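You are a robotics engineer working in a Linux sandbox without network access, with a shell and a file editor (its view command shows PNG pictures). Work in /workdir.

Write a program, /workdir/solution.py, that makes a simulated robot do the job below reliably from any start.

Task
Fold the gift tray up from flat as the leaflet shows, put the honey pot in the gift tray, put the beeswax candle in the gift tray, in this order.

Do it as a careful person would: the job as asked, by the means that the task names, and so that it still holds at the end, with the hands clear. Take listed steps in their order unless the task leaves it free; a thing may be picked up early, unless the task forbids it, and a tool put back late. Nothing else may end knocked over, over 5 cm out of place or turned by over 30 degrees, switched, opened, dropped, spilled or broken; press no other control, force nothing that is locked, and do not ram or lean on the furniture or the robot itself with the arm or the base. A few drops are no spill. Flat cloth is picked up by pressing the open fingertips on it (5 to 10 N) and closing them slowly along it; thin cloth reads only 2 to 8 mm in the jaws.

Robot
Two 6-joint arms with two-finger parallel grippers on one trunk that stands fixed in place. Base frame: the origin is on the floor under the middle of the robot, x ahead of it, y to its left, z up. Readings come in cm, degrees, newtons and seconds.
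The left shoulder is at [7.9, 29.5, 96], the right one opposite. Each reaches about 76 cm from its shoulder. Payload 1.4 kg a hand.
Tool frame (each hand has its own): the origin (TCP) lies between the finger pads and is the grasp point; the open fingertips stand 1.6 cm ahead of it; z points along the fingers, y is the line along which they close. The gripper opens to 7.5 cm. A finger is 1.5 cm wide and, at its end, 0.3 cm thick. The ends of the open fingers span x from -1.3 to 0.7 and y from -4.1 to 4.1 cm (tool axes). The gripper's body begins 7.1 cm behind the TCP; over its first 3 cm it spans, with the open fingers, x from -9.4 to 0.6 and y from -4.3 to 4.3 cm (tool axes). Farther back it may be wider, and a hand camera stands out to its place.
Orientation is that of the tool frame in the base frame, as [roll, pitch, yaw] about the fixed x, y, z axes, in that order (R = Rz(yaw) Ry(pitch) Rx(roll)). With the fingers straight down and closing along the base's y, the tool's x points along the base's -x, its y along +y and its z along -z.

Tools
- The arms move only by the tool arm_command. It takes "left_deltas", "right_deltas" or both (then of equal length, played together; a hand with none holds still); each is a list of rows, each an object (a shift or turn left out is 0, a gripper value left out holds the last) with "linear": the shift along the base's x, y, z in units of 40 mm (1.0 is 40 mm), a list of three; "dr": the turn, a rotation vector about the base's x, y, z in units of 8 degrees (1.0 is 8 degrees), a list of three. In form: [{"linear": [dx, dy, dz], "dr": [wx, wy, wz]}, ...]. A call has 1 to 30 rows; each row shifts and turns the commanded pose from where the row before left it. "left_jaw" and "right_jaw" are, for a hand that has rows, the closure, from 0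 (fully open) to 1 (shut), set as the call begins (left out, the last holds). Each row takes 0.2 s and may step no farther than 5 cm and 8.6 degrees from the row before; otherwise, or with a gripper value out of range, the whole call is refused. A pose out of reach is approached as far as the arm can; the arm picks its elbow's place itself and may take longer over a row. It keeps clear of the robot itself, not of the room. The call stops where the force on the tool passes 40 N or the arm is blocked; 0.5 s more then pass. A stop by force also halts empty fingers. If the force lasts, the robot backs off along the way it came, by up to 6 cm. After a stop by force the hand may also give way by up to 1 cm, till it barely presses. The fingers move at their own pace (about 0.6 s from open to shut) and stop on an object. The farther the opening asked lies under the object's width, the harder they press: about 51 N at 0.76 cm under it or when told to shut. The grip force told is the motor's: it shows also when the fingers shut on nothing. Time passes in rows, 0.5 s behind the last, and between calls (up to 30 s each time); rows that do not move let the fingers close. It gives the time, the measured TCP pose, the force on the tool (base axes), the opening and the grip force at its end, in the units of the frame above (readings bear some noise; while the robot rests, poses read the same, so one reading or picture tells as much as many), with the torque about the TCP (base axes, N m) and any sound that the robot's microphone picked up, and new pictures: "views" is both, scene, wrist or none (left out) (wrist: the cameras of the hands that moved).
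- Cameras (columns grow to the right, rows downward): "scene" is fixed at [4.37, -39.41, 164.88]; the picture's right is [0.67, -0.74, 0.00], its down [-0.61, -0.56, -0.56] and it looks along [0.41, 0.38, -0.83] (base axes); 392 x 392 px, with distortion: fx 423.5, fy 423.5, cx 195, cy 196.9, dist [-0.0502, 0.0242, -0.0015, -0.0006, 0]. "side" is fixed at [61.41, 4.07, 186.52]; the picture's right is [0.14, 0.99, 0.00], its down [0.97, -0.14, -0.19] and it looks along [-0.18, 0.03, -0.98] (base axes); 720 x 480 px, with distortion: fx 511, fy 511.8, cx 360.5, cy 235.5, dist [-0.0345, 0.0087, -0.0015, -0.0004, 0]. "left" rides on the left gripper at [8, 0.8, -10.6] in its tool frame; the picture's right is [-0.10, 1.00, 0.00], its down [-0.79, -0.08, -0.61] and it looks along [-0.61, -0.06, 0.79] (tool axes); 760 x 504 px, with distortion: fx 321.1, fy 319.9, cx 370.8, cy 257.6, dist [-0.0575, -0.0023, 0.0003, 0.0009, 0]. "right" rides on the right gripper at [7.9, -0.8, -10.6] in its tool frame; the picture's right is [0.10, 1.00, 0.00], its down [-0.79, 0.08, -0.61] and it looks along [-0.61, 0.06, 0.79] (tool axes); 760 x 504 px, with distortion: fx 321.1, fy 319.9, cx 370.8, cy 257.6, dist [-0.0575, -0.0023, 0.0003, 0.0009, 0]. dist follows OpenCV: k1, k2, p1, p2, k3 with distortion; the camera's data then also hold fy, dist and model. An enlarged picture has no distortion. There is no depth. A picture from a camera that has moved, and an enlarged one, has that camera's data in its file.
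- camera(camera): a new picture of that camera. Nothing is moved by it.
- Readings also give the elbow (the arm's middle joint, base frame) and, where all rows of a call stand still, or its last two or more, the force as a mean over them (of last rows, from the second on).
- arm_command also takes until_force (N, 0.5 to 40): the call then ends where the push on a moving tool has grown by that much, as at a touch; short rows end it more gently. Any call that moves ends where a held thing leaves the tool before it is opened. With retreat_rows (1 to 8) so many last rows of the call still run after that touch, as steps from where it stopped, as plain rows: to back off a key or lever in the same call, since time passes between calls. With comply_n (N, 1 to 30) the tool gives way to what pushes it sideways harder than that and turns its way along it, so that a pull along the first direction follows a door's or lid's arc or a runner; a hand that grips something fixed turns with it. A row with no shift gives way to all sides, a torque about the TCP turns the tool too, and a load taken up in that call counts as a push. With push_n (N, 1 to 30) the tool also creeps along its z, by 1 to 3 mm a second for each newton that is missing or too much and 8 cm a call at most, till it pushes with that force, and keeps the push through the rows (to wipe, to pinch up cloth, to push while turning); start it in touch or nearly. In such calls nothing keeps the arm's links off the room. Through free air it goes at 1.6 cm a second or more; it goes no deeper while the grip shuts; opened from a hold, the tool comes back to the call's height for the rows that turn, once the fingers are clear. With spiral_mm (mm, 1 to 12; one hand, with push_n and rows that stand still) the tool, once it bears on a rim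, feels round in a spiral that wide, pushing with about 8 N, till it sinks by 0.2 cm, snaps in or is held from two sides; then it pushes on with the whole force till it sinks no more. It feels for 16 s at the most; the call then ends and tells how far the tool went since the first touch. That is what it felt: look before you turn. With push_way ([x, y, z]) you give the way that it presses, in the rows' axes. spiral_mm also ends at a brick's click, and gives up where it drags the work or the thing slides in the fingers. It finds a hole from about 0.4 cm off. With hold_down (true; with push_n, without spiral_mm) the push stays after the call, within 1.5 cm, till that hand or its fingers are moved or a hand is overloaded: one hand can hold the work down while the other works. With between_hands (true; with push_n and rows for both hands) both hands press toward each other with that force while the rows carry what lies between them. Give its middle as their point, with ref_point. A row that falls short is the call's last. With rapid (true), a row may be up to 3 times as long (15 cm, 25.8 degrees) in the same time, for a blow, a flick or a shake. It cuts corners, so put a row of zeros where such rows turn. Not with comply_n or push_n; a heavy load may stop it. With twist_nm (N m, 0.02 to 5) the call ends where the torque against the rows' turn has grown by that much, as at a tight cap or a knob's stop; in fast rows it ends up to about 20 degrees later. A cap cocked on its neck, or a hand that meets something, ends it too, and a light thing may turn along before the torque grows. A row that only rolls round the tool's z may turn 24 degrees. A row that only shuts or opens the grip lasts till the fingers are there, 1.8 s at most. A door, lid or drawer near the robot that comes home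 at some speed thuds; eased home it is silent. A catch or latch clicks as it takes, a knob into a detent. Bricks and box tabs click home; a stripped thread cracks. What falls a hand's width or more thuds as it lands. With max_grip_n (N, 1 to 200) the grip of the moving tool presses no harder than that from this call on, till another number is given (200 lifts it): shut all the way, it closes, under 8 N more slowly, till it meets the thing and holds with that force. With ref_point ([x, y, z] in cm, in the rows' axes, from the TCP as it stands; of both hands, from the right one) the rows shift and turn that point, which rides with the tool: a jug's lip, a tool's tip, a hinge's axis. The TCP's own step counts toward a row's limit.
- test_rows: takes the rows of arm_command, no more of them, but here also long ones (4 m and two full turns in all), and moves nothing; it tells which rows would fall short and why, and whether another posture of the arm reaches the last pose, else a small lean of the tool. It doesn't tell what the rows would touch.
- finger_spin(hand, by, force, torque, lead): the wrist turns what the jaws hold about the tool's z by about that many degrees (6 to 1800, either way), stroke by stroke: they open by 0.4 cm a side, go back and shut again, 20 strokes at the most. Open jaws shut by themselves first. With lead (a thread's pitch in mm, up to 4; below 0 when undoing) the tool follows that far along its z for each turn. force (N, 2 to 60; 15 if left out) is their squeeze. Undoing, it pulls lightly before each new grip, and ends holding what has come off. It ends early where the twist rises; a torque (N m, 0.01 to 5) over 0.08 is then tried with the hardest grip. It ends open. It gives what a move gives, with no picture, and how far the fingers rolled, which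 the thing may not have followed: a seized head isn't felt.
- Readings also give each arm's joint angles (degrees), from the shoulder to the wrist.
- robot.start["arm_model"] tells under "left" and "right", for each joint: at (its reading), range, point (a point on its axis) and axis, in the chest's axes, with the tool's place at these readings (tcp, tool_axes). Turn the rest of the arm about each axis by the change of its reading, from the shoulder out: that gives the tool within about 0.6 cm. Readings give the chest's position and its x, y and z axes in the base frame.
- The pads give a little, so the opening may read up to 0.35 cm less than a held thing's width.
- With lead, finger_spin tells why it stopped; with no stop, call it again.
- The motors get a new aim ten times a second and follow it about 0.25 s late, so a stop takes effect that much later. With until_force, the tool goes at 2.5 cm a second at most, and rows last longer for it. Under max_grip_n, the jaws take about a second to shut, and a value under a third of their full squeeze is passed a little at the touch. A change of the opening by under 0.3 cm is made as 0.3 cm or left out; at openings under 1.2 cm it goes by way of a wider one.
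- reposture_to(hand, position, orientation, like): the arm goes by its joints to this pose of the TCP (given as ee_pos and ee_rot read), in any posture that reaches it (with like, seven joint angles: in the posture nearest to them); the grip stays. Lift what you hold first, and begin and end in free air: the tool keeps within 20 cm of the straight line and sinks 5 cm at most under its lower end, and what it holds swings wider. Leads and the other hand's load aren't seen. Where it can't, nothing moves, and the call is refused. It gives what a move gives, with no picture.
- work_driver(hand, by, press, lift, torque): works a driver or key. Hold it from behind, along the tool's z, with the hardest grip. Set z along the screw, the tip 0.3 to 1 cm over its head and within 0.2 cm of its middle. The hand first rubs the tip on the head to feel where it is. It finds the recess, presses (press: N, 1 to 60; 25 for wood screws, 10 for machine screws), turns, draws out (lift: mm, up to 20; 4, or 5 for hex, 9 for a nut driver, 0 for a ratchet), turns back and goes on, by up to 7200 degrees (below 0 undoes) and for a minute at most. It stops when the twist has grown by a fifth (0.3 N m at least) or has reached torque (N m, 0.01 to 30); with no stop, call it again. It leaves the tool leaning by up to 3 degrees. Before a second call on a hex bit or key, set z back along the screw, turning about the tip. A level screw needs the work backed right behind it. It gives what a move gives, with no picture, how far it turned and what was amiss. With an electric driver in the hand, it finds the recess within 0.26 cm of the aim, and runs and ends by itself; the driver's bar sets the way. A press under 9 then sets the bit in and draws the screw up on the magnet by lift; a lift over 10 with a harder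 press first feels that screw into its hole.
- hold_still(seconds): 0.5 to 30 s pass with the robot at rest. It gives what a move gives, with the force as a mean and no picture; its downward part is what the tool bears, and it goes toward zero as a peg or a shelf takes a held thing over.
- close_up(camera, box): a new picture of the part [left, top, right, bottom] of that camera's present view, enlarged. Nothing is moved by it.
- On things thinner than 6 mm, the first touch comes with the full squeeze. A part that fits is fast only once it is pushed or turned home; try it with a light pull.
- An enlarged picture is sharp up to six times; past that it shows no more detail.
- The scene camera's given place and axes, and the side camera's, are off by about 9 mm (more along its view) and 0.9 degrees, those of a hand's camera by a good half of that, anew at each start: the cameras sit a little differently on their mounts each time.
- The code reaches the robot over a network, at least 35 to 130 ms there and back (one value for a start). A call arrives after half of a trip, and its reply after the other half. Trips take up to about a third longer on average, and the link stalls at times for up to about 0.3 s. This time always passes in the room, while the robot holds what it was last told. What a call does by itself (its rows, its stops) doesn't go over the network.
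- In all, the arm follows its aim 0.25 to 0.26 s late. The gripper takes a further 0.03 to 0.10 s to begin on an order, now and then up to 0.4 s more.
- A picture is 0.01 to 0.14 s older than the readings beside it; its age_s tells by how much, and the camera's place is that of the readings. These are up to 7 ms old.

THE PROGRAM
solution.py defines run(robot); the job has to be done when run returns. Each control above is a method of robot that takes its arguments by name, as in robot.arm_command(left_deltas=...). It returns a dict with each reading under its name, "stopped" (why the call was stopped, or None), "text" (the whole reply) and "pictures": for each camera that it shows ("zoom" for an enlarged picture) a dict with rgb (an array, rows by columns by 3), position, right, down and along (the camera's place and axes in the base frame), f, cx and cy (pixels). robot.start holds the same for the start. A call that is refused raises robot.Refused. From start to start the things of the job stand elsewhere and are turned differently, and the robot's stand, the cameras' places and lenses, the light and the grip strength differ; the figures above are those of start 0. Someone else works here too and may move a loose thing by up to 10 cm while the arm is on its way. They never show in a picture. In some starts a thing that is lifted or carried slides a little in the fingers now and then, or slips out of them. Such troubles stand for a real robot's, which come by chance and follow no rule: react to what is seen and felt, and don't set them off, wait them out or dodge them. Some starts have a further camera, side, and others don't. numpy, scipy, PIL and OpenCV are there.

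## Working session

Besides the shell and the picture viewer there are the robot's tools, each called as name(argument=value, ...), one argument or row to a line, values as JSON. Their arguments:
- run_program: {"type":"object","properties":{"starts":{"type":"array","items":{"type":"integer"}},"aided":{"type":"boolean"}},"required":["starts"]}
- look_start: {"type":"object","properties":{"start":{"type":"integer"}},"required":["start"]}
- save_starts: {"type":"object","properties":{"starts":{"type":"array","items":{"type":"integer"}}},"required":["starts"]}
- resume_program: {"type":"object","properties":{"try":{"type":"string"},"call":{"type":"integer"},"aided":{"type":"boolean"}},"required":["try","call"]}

Start 0 reads:
clock: 0.0
left_ee_pos: [33.43, 21.38, 98.2]
left_ee_rot: [179.4, 0.2, 179.4]
left_force: [-1.0, -0.2, 0.5]
left_wrist_torque: [-0.04, -0.01, -0.01]
left_finger_gap: 7.49
left_finger_force: 0.0
left_joint angles: [15.5, 12.5, 0.0, 90.1, 77.3, 90.6, 15.0]
left_elbow: [13.52, 27.9, 121.8]
right_ee_pos: [29.54, -41.32, 98.9]
right_ee_rot: [-179.5, -0.5, 179.3]
right_force: [0.3, -0.3, 0.0]
right_wrist_torque: [-0.02, -0.03, 0.04]
right_finger_gap: 7.49
right_finger_force: 0.1
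right_joint angles: [-21.8, 6.8, 0.0, 95.5, 78.1, 90.6, -21.1]
right_elbow: [10.7, -31.91, 122.2]
chest position: [0.0, 0.0, 95.99]
chest axes: [[1.0, -0.0002, 0.0], [0.0002, 1.0, 0.0], [0.0, 0.0, 1.0]]
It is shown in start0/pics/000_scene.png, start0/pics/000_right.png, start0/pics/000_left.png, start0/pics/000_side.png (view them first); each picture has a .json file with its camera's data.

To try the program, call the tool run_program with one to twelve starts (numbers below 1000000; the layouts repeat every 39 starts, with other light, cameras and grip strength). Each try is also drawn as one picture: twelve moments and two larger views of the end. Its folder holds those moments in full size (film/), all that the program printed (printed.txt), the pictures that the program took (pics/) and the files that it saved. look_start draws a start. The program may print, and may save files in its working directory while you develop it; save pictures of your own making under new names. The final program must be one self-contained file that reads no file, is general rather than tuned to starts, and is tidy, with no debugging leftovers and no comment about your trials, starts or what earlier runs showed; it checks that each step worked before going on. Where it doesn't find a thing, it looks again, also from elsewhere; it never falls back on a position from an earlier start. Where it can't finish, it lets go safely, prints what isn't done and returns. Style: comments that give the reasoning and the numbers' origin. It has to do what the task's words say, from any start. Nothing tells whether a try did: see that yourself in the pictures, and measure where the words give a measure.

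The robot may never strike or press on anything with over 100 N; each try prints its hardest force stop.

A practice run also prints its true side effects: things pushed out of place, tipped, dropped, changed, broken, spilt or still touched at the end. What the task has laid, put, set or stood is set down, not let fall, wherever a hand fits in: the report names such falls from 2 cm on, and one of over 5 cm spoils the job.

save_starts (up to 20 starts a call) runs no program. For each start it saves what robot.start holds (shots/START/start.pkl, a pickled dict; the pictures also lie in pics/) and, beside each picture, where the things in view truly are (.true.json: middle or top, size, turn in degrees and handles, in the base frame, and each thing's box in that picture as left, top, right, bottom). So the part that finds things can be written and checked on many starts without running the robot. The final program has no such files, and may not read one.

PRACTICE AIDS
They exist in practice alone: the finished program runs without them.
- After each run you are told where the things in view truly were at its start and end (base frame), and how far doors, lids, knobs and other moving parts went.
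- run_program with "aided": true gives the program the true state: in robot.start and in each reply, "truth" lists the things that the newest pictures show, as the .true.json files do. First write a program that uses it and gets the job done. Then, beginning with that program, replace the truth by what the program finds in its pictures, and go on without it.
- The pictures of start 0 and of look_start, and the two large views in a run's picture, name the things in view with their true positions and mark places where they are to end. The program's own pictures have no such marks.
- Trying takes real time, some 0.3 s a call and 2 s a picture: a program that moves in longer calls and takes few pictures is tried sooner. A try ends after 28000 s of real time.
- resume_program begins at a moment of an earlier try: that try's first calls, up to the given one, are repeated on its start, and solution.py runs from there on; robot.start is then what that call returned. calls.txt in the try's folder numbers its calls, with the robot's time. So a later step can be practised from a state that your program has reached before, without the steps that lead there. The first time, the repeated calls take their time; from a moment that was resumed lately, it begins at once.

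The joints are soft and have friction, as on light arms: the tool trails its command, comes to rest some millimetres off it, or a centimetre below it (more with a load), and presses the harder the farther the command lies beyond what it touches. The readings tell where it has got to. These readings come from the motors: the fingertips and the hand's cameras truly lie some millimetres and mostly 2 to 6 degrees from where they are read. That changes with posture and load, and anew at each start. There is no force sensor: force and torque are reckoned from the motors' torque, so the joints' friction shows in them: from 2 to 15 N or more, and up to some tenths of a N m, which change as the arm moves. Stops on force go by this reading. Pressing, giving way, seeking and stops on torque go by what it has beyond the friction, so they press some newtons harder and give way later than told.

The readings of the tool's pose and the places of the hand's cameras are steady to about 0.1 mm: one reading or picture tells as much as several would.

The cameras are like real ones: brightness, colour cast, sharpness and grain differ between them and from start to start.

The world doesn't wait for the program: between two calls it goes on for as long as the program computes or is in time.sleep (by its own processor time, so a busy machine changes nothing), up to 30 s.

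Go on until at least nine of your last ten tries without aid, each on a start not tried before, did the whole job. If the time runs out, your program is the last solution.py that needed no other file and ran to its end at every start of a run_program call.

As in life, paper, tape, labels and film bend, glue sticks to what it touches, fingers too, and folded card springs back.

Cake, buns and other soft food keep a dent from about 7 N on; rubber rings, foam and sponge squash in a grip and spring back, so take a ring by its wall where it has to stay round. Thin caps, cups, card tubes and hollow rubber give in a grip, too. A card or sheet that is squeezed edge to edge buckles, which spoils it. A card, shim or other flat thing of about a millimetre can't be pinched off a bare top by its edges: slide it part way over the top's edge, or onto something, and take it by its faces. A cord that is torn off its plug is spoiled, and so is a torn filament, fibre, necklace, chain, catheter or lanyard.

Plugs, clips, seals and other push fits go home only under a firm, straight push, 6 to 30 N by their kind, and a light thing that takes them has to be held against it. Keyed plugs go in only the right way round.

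```bash
cd /workdir; ls -laR . | head -50; cat start0/pics/*.json | head -150
```

```text
.:
total 16
drwxr-xr-x  4 agent agent 4096 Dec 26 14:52 .
drwxr-xr-x 22 root  root  4096 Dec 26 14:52 ..
drwxr-xr-x  2 agent agent 4096 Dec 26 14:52 pics
drwxr-xr-x  3 agent agent 4096 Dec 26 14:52 start0

./pics:
total 8
drwxr-xr-x 2 agent agent 4096 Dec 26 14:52 .
drwxr-xr-x 4 agent agent 4096 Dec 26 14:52 ..

./start0:
total 12
drwxr-xr-x 3 agent agent 4096 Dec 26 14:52 .
drwxr-xr-x 4 agent agent 4096 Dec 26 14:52 ..
drwxr-xr-x 2 agent agent 4096 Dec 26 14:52 pics

./start0/pics:
total 1756
drwxr-xr-x 2 agent agent   4096 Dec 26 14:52 .
drwxr-xr-x 3 agent agent   4096 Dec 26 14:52 ..
-rw-r--r-- 1 agent agent    276 Jan  1  1970 000_left.json
-rw-r--r-- 1 agent agent 463000 Jan  1  1970 000_left.png
-rw-r--r-- 1 agent agent    276 Jan  1  1970 000_right.json
-rw-r--r-- 1 agent agent 572284 Jan  1  1970 000_right.png
-rw-r--r-- 1 agent agent    275 Jan  1  1970 000_scene.json
-rw-r--r-- 1 agent agent 283060 Jan  1  1970 000_scene.png
-rw-r--r-- 1 agent agent    273 Jan  1  1970 000_side.json
-rw-r--r-- 1 agent agent 446398 Jan  1  1970 000_side.png
{"position": [25.42, 22.16, 108.81], "right": [0.1081, 0.9941, 0.0096], "down": [0.7836, -0.0911, 0.6146], "along": [0.6118, -0.0588, -0.7888], "f": 321.1, "cx": 370.8, "cy": 257.6, "fy": 319.9, "dist": [-0.0575, -0.0023, 0.0003, 0.0009, 0], "model": "radial", "age_s": 0.033}{"position": [21.62, -41.9, 109.66], "right": [-0.0846, 0.9964, -0.0073], "down": [0.7935, 0.0718, 0.6043], "along": [0.6026, 0.0453, -0.7967], "f": 321.1, "cx": 370.8, "cy": 257.6, "fy": 319.9, "dist": [-0.0575, -0.0023, 0.0003, 0.0009, 0], "model": "radial", "age_s": 0.017}{"position": [4.37, -39.41, 164.88], "right": [0.6746, -0.7382, 0.0], "down": [-0.6131, -0.5603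, -0.557], "along": [0.4111, 0.3758, -0.8305], "f": 423.5, "cx": 195.0, "cy": 196.9, "fy": 423.5, "dist": [-0.0502, 0.0242, -0.0015, -0.0006, 0], "model": "radial", "age_s": 0.028}{"position": [61.41, 4.07, 186.52], "right": [0.1379, 0.9904, 0.0], "down": [0.973, -0.1355, -0.1866], "along": [-0.1848, 0.0257, -0.9824], "f": 511.0, "cx": 360.5, "cy": 235.5, "fy": 511.8, "dist": [-0.0345, 0.0087, -0.0015, -0.0004, 0], "model": "radial", "age_s": 0.042}
```

View /workdir/start0/pics/000_scene.png

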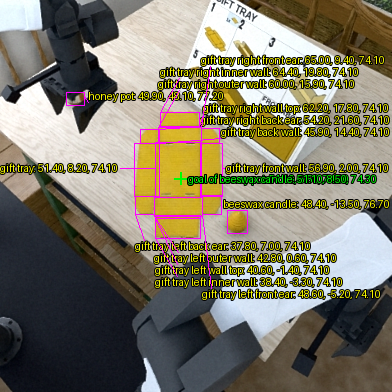

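View /workdir/start0/pics/000_side.png

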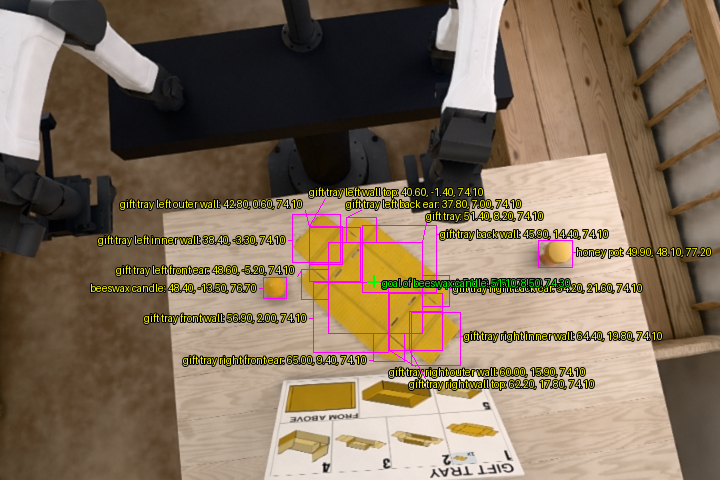

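View /workdir/start0/pics/000_left.png

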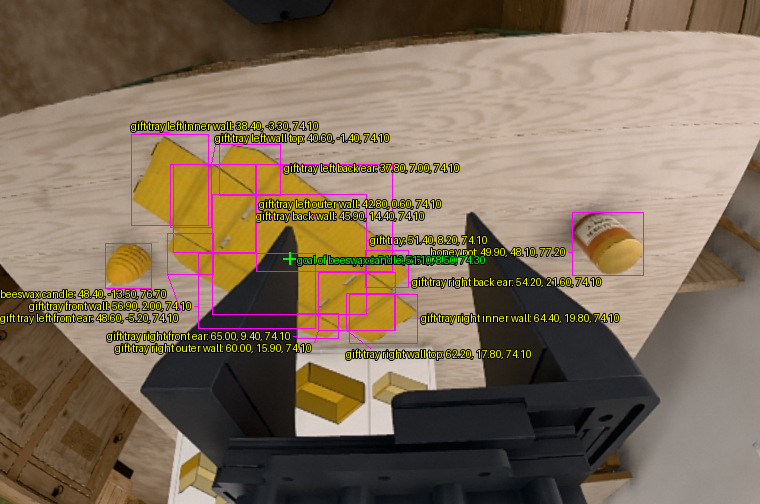

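View /workdir/start0/pics/000_right.png

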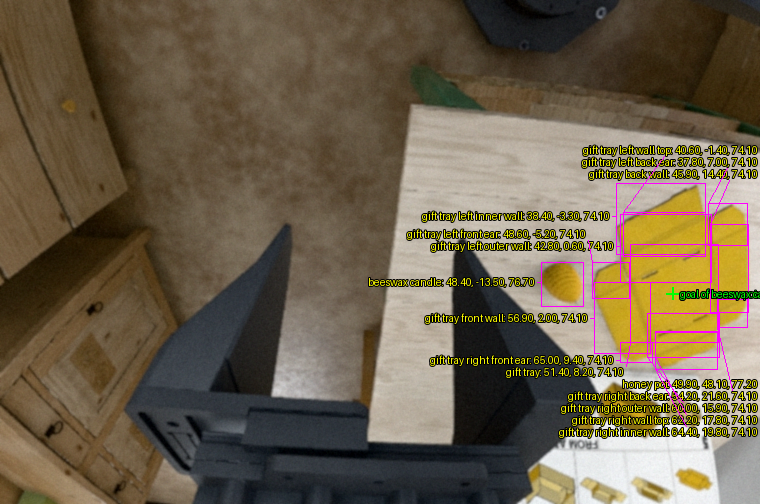

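save_starts(
  starts=[0,1,2,3,4,5,6,7,8,9,10,11,12,13,14,15,16,17,18,19],
)

```text
shots/0: start.pkl, pics/000_scene.true.json, pics/000_right.true.json, pics/000_left.true.json, pics/000_side.true.json
shots/1: start.pkl, pics/000_scene.true.json, pics/000_right.true.json, pics/000_left.true.json, pics/000_side.true.json
shots/2: start.pkl, pics/000_scene.true.json, pics/000_right.true.json, pics/000_left.true.json, pics/000_side.true.json
shots/3: start.pkl, pics/000_scene.true.json, pics/000_right.true.json, pics/000_left.true.json, pics/000_side.true.json
shots/4: start.pkl, pics/000_scene.true.json, pics/000_right.true.json, pics/000_left.true.json, pics/000_side.true.json
shots/5: start.pkl, pics/000_scene.true.json, pics/000_right.true.json, pics/000_left.true.json, pics/000_side.true.json
shots/6: start.pkl, pics/000_scene.true.json, pics/000_right.true.json, pics/000_left.true.json, pics/000_side.true.json
shots/7: start.pkl, pics/000_scene.true.json, pics/000_right.true.json, pics/000_left.true.json, pics/000_side.true.json
shots/8: start.pkl, pics/000_scene.true.json, pics/000_right.true.json, pics/000_left.true.json, pics/000_side.true.json
shots/9: start.pkl, pics/000_scene.true.json, pics/000_right.true.json, pics/000_left.true.json, pics/000_side.true.json
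shots/10: start.pkl, pics/000_scene.true.json, pics/000_right.true.json, pics/000_left.true.json, pics/000_side.true.json
shots/11: start.pkl, pics/000_scene.true.json, pics/000_right.true.json, pics/000_left.true.json, pics/000_side.true.json
shots/12: start.pkl, pics/000_scene.true.json, pics/000_right.true.json, pics/000_left.true.json, pics/000_side.true.json
shots/13: start.pkl, pics/000_scene.true.json, pics/000_right.true.json, pics/000_left.true.json, pics/000_side.true.json
shots/14: start.pkl, pics/000_scene.true.json, pics/000_right.true.json, pics/000_left.true.json, pics/000_side.true.json
shots/15: start.pkl, pics/000_scene.true.json, pics/000_right.true.json, pics/000_left.true.json, pics/000_side.true.json
shots/16: start.pkl, pics/000_scene.true.json, pics/000_right.true.json, pics/000_left.true.json, pics/000_side.true.json
shots/17: start.pkl, pics/000_scene.true.json, pics/000_right.true.json, pics/000_left.true.json, pics/000_side.true.json
shots/18: start.pkl, pics/000_scene.true.json, pics/000_right.true.json, pics/000_left.true.json, pics/000_side.true.json
shots/19: start.pkl, pics/000_scene.true.json, pics/000_right.true.json, pics/000_left.true.json, pics/000_side.true.json
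```

save_starts(
  starts=[20,21,22,23,24,25,26,27,28,29,30,31,32,33,34,35,36,37,38],
)

```text
shots/20: start.pkl, pics/000_scene.true.json, pics/000_right.true.json, pics/000_left.true.json, pics/000_side.true.json
shots/21: start.pkl, pics/000_scene.true.json, pics/000_right.true.json, pics/000_left.true.json, pics/000_side.true.json
shots/22: start.pkl, pics/000_scene.true.json, pics/000_right.true.json, pics/000_left.true.json, pics/000_side.true.json
shots/23: start.pkl, pics/000_scene.true.json, pics/000_right.true.json, pics/000_left.true.json, pics/000_side.true.json
shots/24: start.pkl, pics/000_scene.true.json, pics/000_right.true.json, pics/000_left.true.json, pics/000_side.true.json
shots/25: start.pkl, pics/000_scene.true.json, pics/000_right.true.json, pics/000_left.true.json, pics/000_side.true.json
shots/26: start.pkl, pics/000_scene.true.json, pics/000_right.true.json, pics/000_left.true.json, pics/000_side.true.json
shots/27: start.pkl, pics/000_scene.true.json, pics/000_right.true.json, pics/000_left.true.json, pics/000_side.true.json
shots/28: start.pkl, pics/000_scene.true.json, pics/000_right.true.json, pics/000_left.true.json, pics/000_side.true.json
shots/29: start.pkl, pics/000_scene.true.json, pics/000_right.true.json, pics/000_left.true.json, pics/000_side.true.json
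shots/30: start.pkl, pics/000_scene.true.json, pics/000_right.true.json, pics/000_left.true.json, pics/000_side.true.json
shots/31: start.pkl, pics/000_scene.true.json, pics/000_right.true.json, pics/000_left.true.json, pics/000_side.true.json
shots/32: start.pkl, pics/000_scene.true.json, pics/000_right.true.json, pics/000_left.true.json, pics/000_side.true.json
shots/33: start.pkl, pics/000_scene.true.json, pics/000_right.true.json, pics/000_left.true.json, pics/000_side.true.json
shots/34: start.pkl, pics/000_scene.true.json, pics/000_right.true.json, pics/000_left.true.json, pics/000_side.true.json
shots/35: start.pkl, pics/000_scene.true.json, pics/000_right.true.json, pics/000_left.true.json, pics/000_side.true.json
shots/36: start.pkl, pics/000_scene.true.json, pics/000_right.true.json, pics/000_left.true.json, pics/000_side.true.json
shots/37: start.pkl, pics/000_scene.true.json, pics/000_right.true.json, pics/000_left.true.json, pics/000_side.true.json
shots/38: start.pkl, pics/000_scene.true.json, pics/000_right.true.json, pics/000_left.true.json, pics/000_side.true.json
```

```bash
cd /workdir; nproc; free -g; python3 -V; python3 -c "import cv2,scipy,numpy;print(cv2.__version__,scipy.__version__,numpy.__version__)"; pip list 2>/dev/null; ls shots/0 shots/0/pics; cat shots/0/pics/000_side.true.json; python3 -c "
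import pickle
s=pickle.load(open('shots/0/start.pkl','rb'))
for k,v in s.items():
    if k=='pictures':
        for c,p in v.items(): print(c,{a:(b if a!='rgb' else b.shape) for a,b in p.items()})
    else: print(k,':',v)
"
```

```text
2
               total        used        free      shared  buff/cache   available
Mem:               3           0           3           0           0           3
Swap:              0           0           0
Python 3.13.15
4.12.0 1.16.1 2.3.5
shots/0:
pics
start.pkl

shots/0/pics:
000_left.json
000_left.png
000_left.true.json
000_right.json
000_right.png
000_right.true.json
000_scene.json
000_scene.png
000_scene.true.json
000_side.json
000_side.png
000_side.true.json
{"time_s": 0.0, "things": [{"name": "gift tray", "centre": [51.4, 8.2, 74.1], "size": [17.6, 11.3, 0.3], "yaw": 42.0, "tilt": 0, "foot_top_z": [74.0, 74.3], "box": [328, 242, 422, 333]}, {"name": "honey pot", "centre": [49.9, 48.1, 77.2], "size": [5.2, 5.2, 6.5], "yaw": -69.0, "tilt": 0, "foot_top_z": [74.0, 80.5], "box": [538, 240, 572, 267]}, {"name": "gift tray inside", "top": [51.1, 8.5, 74.3], "size": [13.2, 8.6], "yaw": 42.0}, {"name": "beeswax candle", "centre": [48.4, -13.5, 76.7], "size": [4.6, 4.6, 5.4], "yaw": -87.0, "tilt": 0, "foot_top_z": [74.0, 79.4], "box": [263, 277, 286, 298]}, {"name": "gift tray back wall", "centre": [45.9, 14.4, 74.1], "moves": "turns", "axis": [0.75, 0.66, 0.0], "pivot": [47.6, 12.4, 74.1], "now": -0.0, "shut_open": [90.0, 0.0], "box": [362, 225, 436, 292]}, {"name": "gift tray left back ear", "centre": [37.8, 7.0, 74.1], "handles": [[36.6, 5.4, 74.1]], "moves": "turns", "axis": [-0.66, 0.75, 0.0], "pivot": [39.5, 8.8, 74.1], "now": 0.0, "shut_open": [90.0, 0.0], "box": [346, 217, 376, 242]}, {"name": "gift tray right back ear", "centre":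 [54.2, 21.6, 74.1], "handles": [[55.9, 22.6, 74.1]], "moves": "turns", "axis": [0.66, -0.75, 0.0], "pivot": [52.2, 20.1, 74.1], "now": -0.0, "shut_open": [90.0, 0.0], "box": [422, 275, 449, 306]}, {"name": "gift tray left outer wall", "centre": [42.8, 0.6, 74.1], "moves": "turns", "axis": [-0.66, 0.75, 0.0], "pivot": [44.8, 2.4, 74.1], "now": 0.0, "shut_open": [90.0, 0.0], "box": [309, 227, 360, 281]}, {"name": "gift tray left wall top", "centre": [40.6, -1.4, 74.1], "moves": "turns", "axis": [-0.66, 0.75, 0.0], "pivot": [40.8, -1.2, 74.1], "now": -0.0, "shut_open": [90.0, 0.0], "box": [309, 226, 342, 264]}, {"name": "gift tray left inner wall", "centre": [38.4, -3.3, 74.1], "handles": [[37.0, -4.6, 74.1]], "moves": "turns", "axis": [-0.66, 0.75, 0.0], "pivot": [40.3, -1.6, 74.1], "now": -0.0, "shut_open": [90.0, 0.0], "box": [292, 214, 340, 262]}, {"name": "gift tray right outer wall", "centre": [60.0, 15.9, 74.1], "moves": "turns", "axis": [0.66, -0.75, 0.0], "pivot": [58.0, 14.1, 74.1], "now": 0.0, "shut_open": [90.0, 0.0], "box": [389, 293, 442, 350]}, {"name": "gift tray right wall top", "centre": [62.2, 17.8, 74.1], "moves": "turns", "axis": [0.66, -0.75, 0.0], "pivot": [62.0, 17.6, 74.1], "now": -0.0, "shut_open": [90.0, 0.0], "box": [409, 311, 442, 350]}, {"name": "gift tray front wall", "centre": [56.9, 2.0, 74.1], "moves": "turns", "axis": [-0.75, -0.66, 0.0], "pivot": [55.1, 4.0, 74.1], "now": -0.0, "shut_open": [90.0, 0.0], "box": [313, 282, 388, 352]}, {"name": "gift tray left front ear", "centre": [48.6, -5.2, 74.1], "handles": [[46.9, -6.2, 74.1]], "moves": "turns", "axis": [-0.66, 0.75, 0.0], "pivot": [50.6, -3.7, 74.1], "now": -0.0, "shut_open": [90.0, 0.0], "box": [301, 269, 328, 299]}, {"name": "gift tray right inner wall", "centre": [64.4, 19.8, 74.1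], "handles": [[65.8, 21.0, 74.1]], "moves": "turns", "axis": [0.66, -0.75, 0.0], "pivot": [62.5, 18.1, 74.1], "now": -0.0, "shut_open": [90.0, 0.0], "box": [411, 312, 460, 365]}, {"name": "gift tray right front ear", "centre": [65.0, 9.4, 74.1], "handles": [[66.2, 11.0, 74.1]], "moves": "turns", "axis": [0.66, -0.75, 0.0], "pivot": [63.3, 7.6, 74.1], "now": -0.0, "shut_open": [90.0, 0.0], "box": [373, 333, 404, 361]}]}stopped : None
text : clock: 0.0
left_ee_pos: [33.43, 21.38, 98.2]
left_ee_rot: [179.4, 0.2, 179.4]
left_force: [-1.0, -0.2, 0.5]
left_wrist_torque: [-0.04, -0.01, -0.01]
left_finger_gap: 7.49
left_finger_force: 0.0
left_joint angles: [15.5, 12.5, 0.0, 90.1, 77.3, 90.6, 15.0]
left_elbow: [13.52, 27.9, 121.8]
right_ee_pos: [29.54, -41.32, 98.9]
right_ee_rot: [-179.5, -0.5, 179.3]
right_force: [0.3, -0.3, 0.0]
right_wrist_torque: [-0.02, -0.03, 0.04]
right_finger_gap: 7.49
right_finger_force: 0.1
right_joint angles: [-21.8, 6.8, 0.0, 95.5, 78.1, 90.6, -21.1]
right_elbow: [10.7, -31.91, 122.2]
chest position: [0.0, 0.0, 95.99]
chest axes: [[1.0, -0.0002, 0.0], [0.0002, 1.0, 0.0], [0.0, 0.0, 1.0]]
clock : 0.0
left_ee_pos : [33.43, 21.38, 98.2]
left_ee_rot : [179.4, 0.2, 179.4]
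left_force : [-1.0, -0.2, 0.5]
left_wrist_torque : [-0.04, -0.01, -0.01]
left_finger_gap : 7.49
left_finger_force : 0.0
left_joint angles : [15.5, 12.5, 0.0, 90.1, 77.3, 90.6, 15.0]
left_elbow : [13.52, 27.9, 121.8]
right_ee_pos : [29.54, -41.32, 98.9]
right_ee_rot : [-179.5, -0.5, 179.3]
right_force : [0.3, -0.3, 0.0]
right_wrist_torque : [-0.02, -0.03, 0.04]
right_finger_gap : 7.49
right_finger_force : 0.1
right_joint angles : [-21.8, 6.8, 0.0, 95.5, 78.1, 90.6, -21.1]
right_elbow : [10.7, -31.91, 122.2]
chest position : [0.0, 0.0, 95.99]
chest axes : [[1.0, -0.0002, 0.0], [0.0002, 1.0, 0.0], [0.0, 0.0, 1.0]]
scene {'position': array([  4.37, -39.41, 164.88]), 'right': array([ 0.6746, -0.7382,  0.    ]), 'down': array([-0.6131, -0.5603, -0.557 ]), 'along': array([ 0.4111,  0.3758, -0.8305]), 'f': 423.5, 'cx': 195.0, 'cy': 196.9, 'fy': 423.5, 'dist': array([-0.0502,  0.0242, -0.0015, -0.0006,  0.    ]), 'model': 'radial', 'age_s': 0.028, 'rgb': (392, 392, 3)}
right {'position': array([ 21.62, -41.9 , 109.66]), 'right': array([-0.0846,  0.9964, -0.0073]), 'down': array([0.7935, 0.0718, 0.6043]), 'along': array([ 0.6026,  0.0453, -0.7967]), 'f': 321.1, 'cx': 370.8, 'cy': 257.6, 'fy': 319.9, 'dist': array([-0.0575, -0.0023,  0.0003,  0.0009,  0.    ]), 'model': 'radial', 'age_s': 0.017, 'rgb': (504, 760, 3)}
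left {'position': array([ 25.42,  22.16, 108.81]), 'right': array([0.1081, 0.9941, 0.0096]), 'down': array([ 0.7836, -0.0911,  0.6146]), 'along': array([ 0.6118, -0.0588, -0.7888]), 'f': 321.1, 'cx': 370.8, 'cy': 257.6, 'fy': 319.9, 'dist': array([-0.0575, -0.0023,  0.0003,  0.0009,  0.    ]), 'model': 'radial', 'age_s': 0.033, 'rgb': (504, 760, 3)}
side {'position': array([ 61.41,   4.07, 186.52]), 'right': array([0.1379, 0.9904, 0.    ]), 'down': array([ 0.973 , -0.1355, -0.1866]), 'along': array([-0.1848,  0.0257, -0.9824]), 'f': 511.0, 'cx': 360.5, 'cy': 235.5, 'fy': 511.8, 'dist': array([-0.0345,  0.0087, -0.0015, -0.0004,  0.    ]), 'model': 'radial', 'age_s': 0.042, 'rgb': (480, 720, 3)}
arm_model : {'left': {'at': [15.53, 12.55, 0.0, 90.12, 77.27, 90.6, 14.95], 'range': [[-148.0, 173.0], [-88.0, 118.0], [0.0, 0.0], [2.0, 175.0], [-88.0, 88.0], [2.0, 178.0], [-118.0, 118.0]], 'point': [[6.0, 30.0, -4.09], [7.93, 29.46, 0.0], [7.93, 29.46, 0.0], [13.45, 27.93, 25.77], [37.75, 21.17, 26.25], [41.56, 20.12, 18.85], [37.77, 21.21, 15.32]], 'axis': [[0.0, 0.0, -1.0], [0.2678, 0.9635, 0.0], [0.0, 0.0, 0.0], [0.2678, 0.9635, 0.0], [0.2678, 0.9635, 0.0], [0.9635, -0.2678, 0.0011], [-0.0039, -0.0097, 0.9999]], 'slides': [False, False, False, False, False, False, False], 'tcp': [33.42, 21.38, 2.2], 'tool_axes': [[-0.9999, 0.0101, -0.0038], [0.0101, 0.9999, 0.0098], [0.0039, 0.0097, -0.9999]]}, 'right': {'at': [-21.79, 6.76, 0.0, 95.47, 78.11, 90.62, -21.08], 'range': [[-148.0, 173.0], [-88.0, 118.0], [0.0, 0.0], [2.0, 175.0], [-88.0, 88.0], [2.0, 178.0], [-118.0, 118.0]], 'point': [[6.0, -30.0, -4.09], [7.86, -30.74, 0.0], [7.86, -30.74, 0.0], [10.74, -31.89, 26.22], [34.16, -41.25, 26.89], [37.78, -42.71, 19.47], [34.08, -41.27, 15.96]], 'axis': [[0.0, 0.0, 1.0], [0.3712,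 0.9286, 0.0], [0.0, 0.0, 0.0], [0.3712, 0.9286, 0.0], [0.3712, 0.9286, 0.0], [-0.9285, 0.3712, 0.0059], [-0.0095, -0.0079, -0.9999]], 'slides': [False, False, False, False, False, False, False], 'tcp': [29.56, -41.32, 2.9], 'tool_axes': [[-0.9999, 0.0124, 0.0094], [0.0123, 0.9999, -0.008], [-0.0095, -0.0079, -0.9999]]}}
```

```bash
cd /workdir; cat > summ.py <<'E'
import json,glob,pickle,numpy as np
for i in range(39):
    th={}
    for c in ['side','scene','left','right']:
        try:
            for t in json.load(open(f'shots/{i}/pics/000_{c}.true.json'))['things']: th.setdefault(t['name'],t)
        except FileNotFoundError: pass
    s=pickle.load(open(f'shots/{i}/start.pkl','rb'))
    g=th['gift tray']
    def f(n):
        t=th.get(n)
        return (t['centre'],t['size']) if t else None
    print(i,g['centre'],g['size'],g['yaw'],'H',f('honey pot'),'C',f('beeswax candle'),list(s['pictures']), s['chest position'], [n for n in th if not n.startswith('gift tray') and n not in('honey pot','beeswax candle')])
E
python3 summ.py
```

```text
0 [51.4, 8.2, 74.1] [17.6, 11.3, 0.3] 42.0 H ([49.9, 48.1, 77.2], [5.2, 5.2, 6.5]) C ([48.4, -13.5, 76.7], [4.6, 4.6, 5.4]) ['scene', 'right', 'left', 'side'] [0.0, 0.0, 95.99] []
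1 [45.4, 2.8, 74.1] [17.6, 11.3, 0.3] -108.0 H ([44.1, 29.0, 77.2], [5.2, 5.2, 6.5]) C ([44.5, -34.3, 76.7], [4.6, 4.6, 5.4]) ['scene', 'right', 'left', 'side'] [0.0, -0.0, 96.01] []
2 [33.9, 6.9, 74.1] [17.6, 11.3, 0.3] -105.0 H ([45.4, 44.2, 77.2], [5.2, 5.2, 6.5]) C ([41.1, -25.5, 76.7], [4.6, 4.6, 5.4]) ['scene', 'right', 'left', 'side'] [0.0, -0.01, 96.0] []
3 [39.7, -2.0, 74.1] [17.6, 11.3, 0.3] 68.0 H ([46.1, 36.5, 77.2], [5.2, 5.2, 6.5]) C ([44.3, -27.4, 76.7], [4.6, 4.6, 5.4]) ['scene', 'right', 'left', 'side'] [-0.01, 0.0, 96.0] []
4 [43.8, 6.3, 74.1] [17.6, 11.3, 0.3] 67.0 H ([48.1, 33.7, 77.2], [5.2, 5.2, 6.5]) C ([44.6, -26.6, 76.7], [4.6, 4.6, 5.4]) ['scene', 'right', 'left', 'side'] [0.0, 0.02, 95.98] []
5 [32.2, 11.4, 74.1] [17.6, 11.3, 0.3] -67.0 H ([39.8, 35.5, 77.2], [5.2, 5.2, 6.5]) C ([39.9, -23.2, 76.7], [4.6, 4.6, 5.4]) ['scene', 'right', 'left', 'side'] [0.01, 0.01, 96.01] []
6 [47.1, 6.5, 74.1] [17.6, 11.3, 0.3] 60.0 H ([59.0, 44.1, 77.2], [5.2, 5.2, 6.5]) C ([60.8, -13.1, 76.7], [4.6, 4.6, 5.4]) ['scene', 'right', 'left', 'side'] [-0.0, 0.0, 96.01] []
7 [43.1, 14.0, 74.1] [17.6, 11.3, 0.3] -80.0 H ([50.8, 44.1, 77.2], [5.2, 5.2, 6.5]) C ([45.0, -20.2, 76.7], [4.6, 4.6, 5.4]) ['scene', 'right', 'left', 'side'] [0.01, -0.02, 96.01] []
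8 [45.4, 0.6, 74.1] [17.6, 11.3, 0.3] 37.0 H ([51.9, 38.1, 77.2], [5.2, 5.2, 6.5]) C ([50.6, -24.9, 76.7], [4.6, 4.6, 5.4]) ['scene', 'right', 'left', 'side'] [-0.01, 0.01, 96.02] []
9 [38.3, 8.9, 74.1] [17.6, 11.3, 0.3] 55.0 H ([50.1, 38.0, 77.2], [5.2, 5.2, 6.5]) C ([46.3, -30.1, 76.7], [4.6, 4.6, 5.4]) ['scene', 'right', 'left', 'side'] [0.02, -0.0, 96.01] []
10 [46.9, 0.9, 74.1] [17.6, 11.3, 0.3] -9.0 H ([54.8, 30.6, 77.2], [5.2, 5.2, 6.5]) C ([48.9, -35.0, 76.7], [4.6, 4.6, 5.4]) ['scene', 'right', 'left', 'side'] [-0.02, 0.01, 96.0] []
11 [50.6, 7.3, 74.1] [17.6, 11.3, 0.3] -80.0 H ([49.4, 35.4, 77.2], [5.2, 5.2, 6.5]) C ([53.1, -29.1, 76.7], [4.6, 4.6, 5.4]) ['scene', 'right', 'left', 'side'] [-0.02, -0.0, 96.01] []
12 [38.8, 0.2, 74.1] [17.6, 11.3, 0.3] -81.0 H ([48.6, 30.6, 77.2], [5.2, 5.2, 6.5]) C ([55.8, -29.2, 76.7], [4.6, 4.6, 5.4]) ['scene', 'right', 'left', 'side'] [0.01, -0.0, 95.99] []
13 [43.5, 12.1, 74.1] [17.6, 11.3, 0.3] 35.0 H ([54.7, 48.1, 77.2], [5.2, 5.2, 6.5]) C ([48.7, -15.1, 76.7], [4.6, 4.6, 5.4]) ['scene', 'right', 'left', 'side'] [-0.0, 0.0, 95.98] []
14 [44.5, 13.4, 74.1] [17.6, 11.3, 0.3] -53.0 H ([45.0, 48.3, 77.2], [5.2, 5.2, 6.5]) C ([43.2, -19.3, 76.7], [4.6, 4.6, 5.4]) ['scene', 'right', 'left', 'side'] [0.01, -0.0, 95.99] []
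15 [45.4, 12.5, 74.1] [17.6, 11.3, 0.3] -98.0 H ([55.4, 45.2, 77.2], [5.2, 5.2, 6.5]) C ([53.7, -17.8, 76.7], [4.6, 4.6, 5.4]) ['scene', 'right', 'left', 'side'] [-0.01, -0.0, 96.01] []
16 [39.2, 3.5, 74.1] [17.6, 11.3, 0.3] 82.0 H ([43.7, 39.5, 77.2], [5.2, 5.2, 6.5]) C ([41.6, -22.6, 76.7], [4.6, 4.6, 5.4]) ['scene', 'right', 'left', 'side'] [-0.01, -0.01, 96.0] []
17 [46.1, 8.3, 74.1] [17.6, 11.3, 0.3] 131.0 H ([52.9, 38.0, 77.2], [5.2, 5.2, 6.5]) C ([48.3, -18.4, 76.7], [4.6, 4.6, 5.4]) ['scene', 'right', 'left', 'side'] [0.0, -0.01, 96.01] []
18 [45.7, -5.5, 74.1] [17.6, 11.3, 0.3] 101.0 H ([54.4, 23.1, 77.2], [5.2, 5.2, 6.5]) C ([54.9, -38.1, 76.7], [4.6, 4.6, 5.4]) ['scene', 'right', 'left', 'side'] [0.01, 0.0, 96.01] []
19 [35.4, -4.9, 74.1] [17.6, 11.3, 0.3] -138.0 H ([41.3, 34.0, 77.2], [5.2, 5.2, 6.5]) C ([44.7, -33.6, 76.7], [4.6, 4.6, 5.4]) ['scene', 'right', 'left', 'side'] [-0.01, 0.0, 96.0] []
20 [46.4, 8.5, 74.1] [17.6, 11.3, 0.3] -94.0 H ([45.1, 33.7, 77.2], [5.2, 5.2, 6.5]) C ([48.0, -22.7, 76.7], [4.6, 4.6, 5.4]) ['scene', 'right', 'left', 'side'] [-0.01, -0.0, 96.01] []
21 [41.9, 1.5, 74.1] [17.6, 11.3, 0.3] 112.0 H ([48.3, 39.1, 77.2], [5.2, 5.2, 6.5]) C ([46.1, -27.7, 76.7], [4.6, 4.6, 5.4]) ['scene', 'right', 'left', 'side'] [-0.0, 0.0, 96.01] []
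22 [36.8, 7.5, 74.1] [17.6, 11.3, 0.3] -69.0 H ([43.9, 33.1, 77.2], [5.2, 5.2, 6.5]) C ([45.3, -28.9, 76.7], [4.6, 4.6, 5.4]) ['scene', 'right', 'left', 'side'] [-0.0, -0.01, 96.0] []
23 [33.9, 12.4, 74.1] [17.6, 11.3, 0.3] -83.0 H ([43.3, 40.4, 77.2], [5.2, 5.2, 6.5]) C ([45.0, -23.7, 76.7], [4.6, 4.6, 5.4]) ['scene', 'right', 'left', 'side'] [-0.0, -0.01, 96.0] []
24 [51.2, 7.3, 74.1] [17.6, 11.3, 0.3] -63.0 H ([59.0, 31.5, 77.2], [5.2, 5.2, 6.5]) C ([55.6, -30.4, 76.7], [4.6, 4.6, 5.4]) ['scene', 'right', 'left', 'side'] [0.0, -0.01, 96.0] []
25 [37.9, 3.3, 74.1] [17.6, 11.3, 0.3] -122.0 H ([41.7, 35.5, 77.2], [5.2, 5.2, 6.5]) C ([38.7, -29.1, 76.7], [4.6, 4.6, 5.4]) ['scene', 'right', 'left', 'side'] [0.02, -0.02, 96.0] []
26 [37.5, 0.0, 74.1] [17.6, 11.3, 0.3] 90.0 H ([44.4, 38.1, 77.2], [5.2, 5.2, 6.5]) C ([41.9, -25.0, 76.7], [4.6, 4.6, 5.4]) ['scene', 'right', 'left', 'side'] [0.01, 0.0, 95.99] []
27 [39.5, 12.2, 74.1] [17.6, 11.3, 0.3] 60.0 H ([43.9, 43.5, 77.2], [5.2, 5.2, 6.5]) C ([45.2, -18.2, 76.7], [4.6, 4.6, 5.4]) ['scene', 'right', 'left', 'side'] [0.01, 0.01, 96.0] []
28 [49.1, 13.7, 74.1] [17.6, 11.3, 0.3] -140.0 H ([59.0, 43.9, 77.2], [5.2, 5.2, 6.5]) C ([54.0, -13.3, 76.7], [4.6, 4.6, 5.4]) ['scene', 'right', 'left', 'side'] [0.0, -0.01, 96.0] []
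29 [52.3, 7.9, 74.1] [17.6, 11.3, 0.3] -62.0 H ([54.6, 38.7, 77.2], [5.2, 5.2, 6.5]) C ([59.5, -22.4, 76.7], [4.6, 4.6, 5.4]) ['scene', 'right', 'left', 'side'] [0.0, -0.01, 96.02] []
30 [50.4, -11.3, 74.1] [17.6, 11.3, 0.3] 76.0 H ([53.4, 24.1, 77.2], [5.2, 5.2, 6.5]) C ([52.1, -37.4, 76.7], [4.6, 4.6, 5.4]) ['scene', 'right', 'left', 'side'] [-0.01, 0.01, 96.0] []
31 [51.7, 3.1, 74.1] [17.6, 11.3, 0.3] 124.0 H ([56.6, 34.2, 77.2], [5.2, 5.2, 6.5]) C ([59.8, -27.8, 76.7], [4.6, 4.6, 5.4]) ['scene', 'right', 'left', 'side'] [0.0, 0.0, 96.01] []
32 [44.1, 11.6, 74.1] [17.6, 11.3, 0.3] -62.0 H ([45.1, 37.0, 77.2], [5.2, 5.2, 6.5]) C ([50.4, -27.2, 76.7], [4.6, 4.6, 5.4]) ['scene', 'right', 'left', 'side'] [0.01, -0.01, 96.0] []
33 [39.6, 9.3, 74.1] [17.6, 11.3, 0.3] 93.0 H ([44.6, 43.3, 77.2], [5.2, 5.2, 6.5]) C ([46.9, -22.8, 76.7], [4.6, 4.6, 5.4]) ['scene', 'right', 'left', 'side'] [-0.0, 0.01, 95.99] []
34 [44.2, 13.0, 74.1] [17.6, 11.3, 0.3] -106.0 H ([54.0, 37.6, 77.2], [5.2, 5.2, 6.5]) C ([59.3, -21.9, 76.7], [4.6, 4.6, 5.4]) ['scene', 'right', 'left', 'side'] [-0.01, -0.01, 96.0] []
35 [47.6, -7.3, 74.1] [17.6, 11.3, 0.3] 116.0 H ([55.1, 28.8, 77.2], [5.2, 5.2, 6.5]) C ([54.1, -31.2, 76.7], [4.6, 4.6, 5.4]) ['scene', 'right', 'left', 'side'] [0.01, -0.0, 96.0] []
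36 [45.1, -12.2, 74.1] [17.6, 11.3, 0.3] -87.0 H ([48.5, 26.5, 77.2], [5.2, 5.2, 6.5]) C ([43.7, -36.8, 76.7], [4.6, 4.6, 5.4]) ['scene', 'right', 'left', 'side'] [-0.02, -0.01, 96.0] []
37 [46.7, 0.9, 74.1] [17.6, 11.3, 0.3] -97.0 H ([49.7, 31.0, 77.2], [5.2, 5.2, 6.5]) C ([53.0, -33.7, 76.7], [4.6, 4.6, 5.4]) ['scene', 'right', 'left', 'side'] [-0.01, 0.01, 96.01] []
38 [49.0, -2.9, 74.1] [17.6, 11.3, 0.3] 36.0 H ([49.6, 32.8, 77.2], [5.2, 5.2, 6.5]) C ([51.7, -35.2, 76.7], [4.6, 4.6, 5.4]) ['scene', 'right', 'left', 'side'] [0.0, -0.01, 95.99] []
```

```bash
cd /workdir; python3 -c "
from PIL import Image
ims=[Image.open(f'shots/{i}/pics/000_scene.png') for i in range(20)]
W=392
m=Image.new('RGB',(W*5,W*4))
for i,im in enumerate(ims): m.paste(im.resize((W,W)),((i%5)*W,(i//5)*W))
m.save('m_scene.png')
ims=[Image.open(f'shots/{i}/pics/000_side.png') for i in range(12)]
m=Image.new('RGB',(640*3,427*4))
for i,im in enumerate(ims): m.paste(im.resize((640,427)),((i%3)*640,(i//3)*427))
m.save('m_side.png')
"
```

```text
(no output)
```

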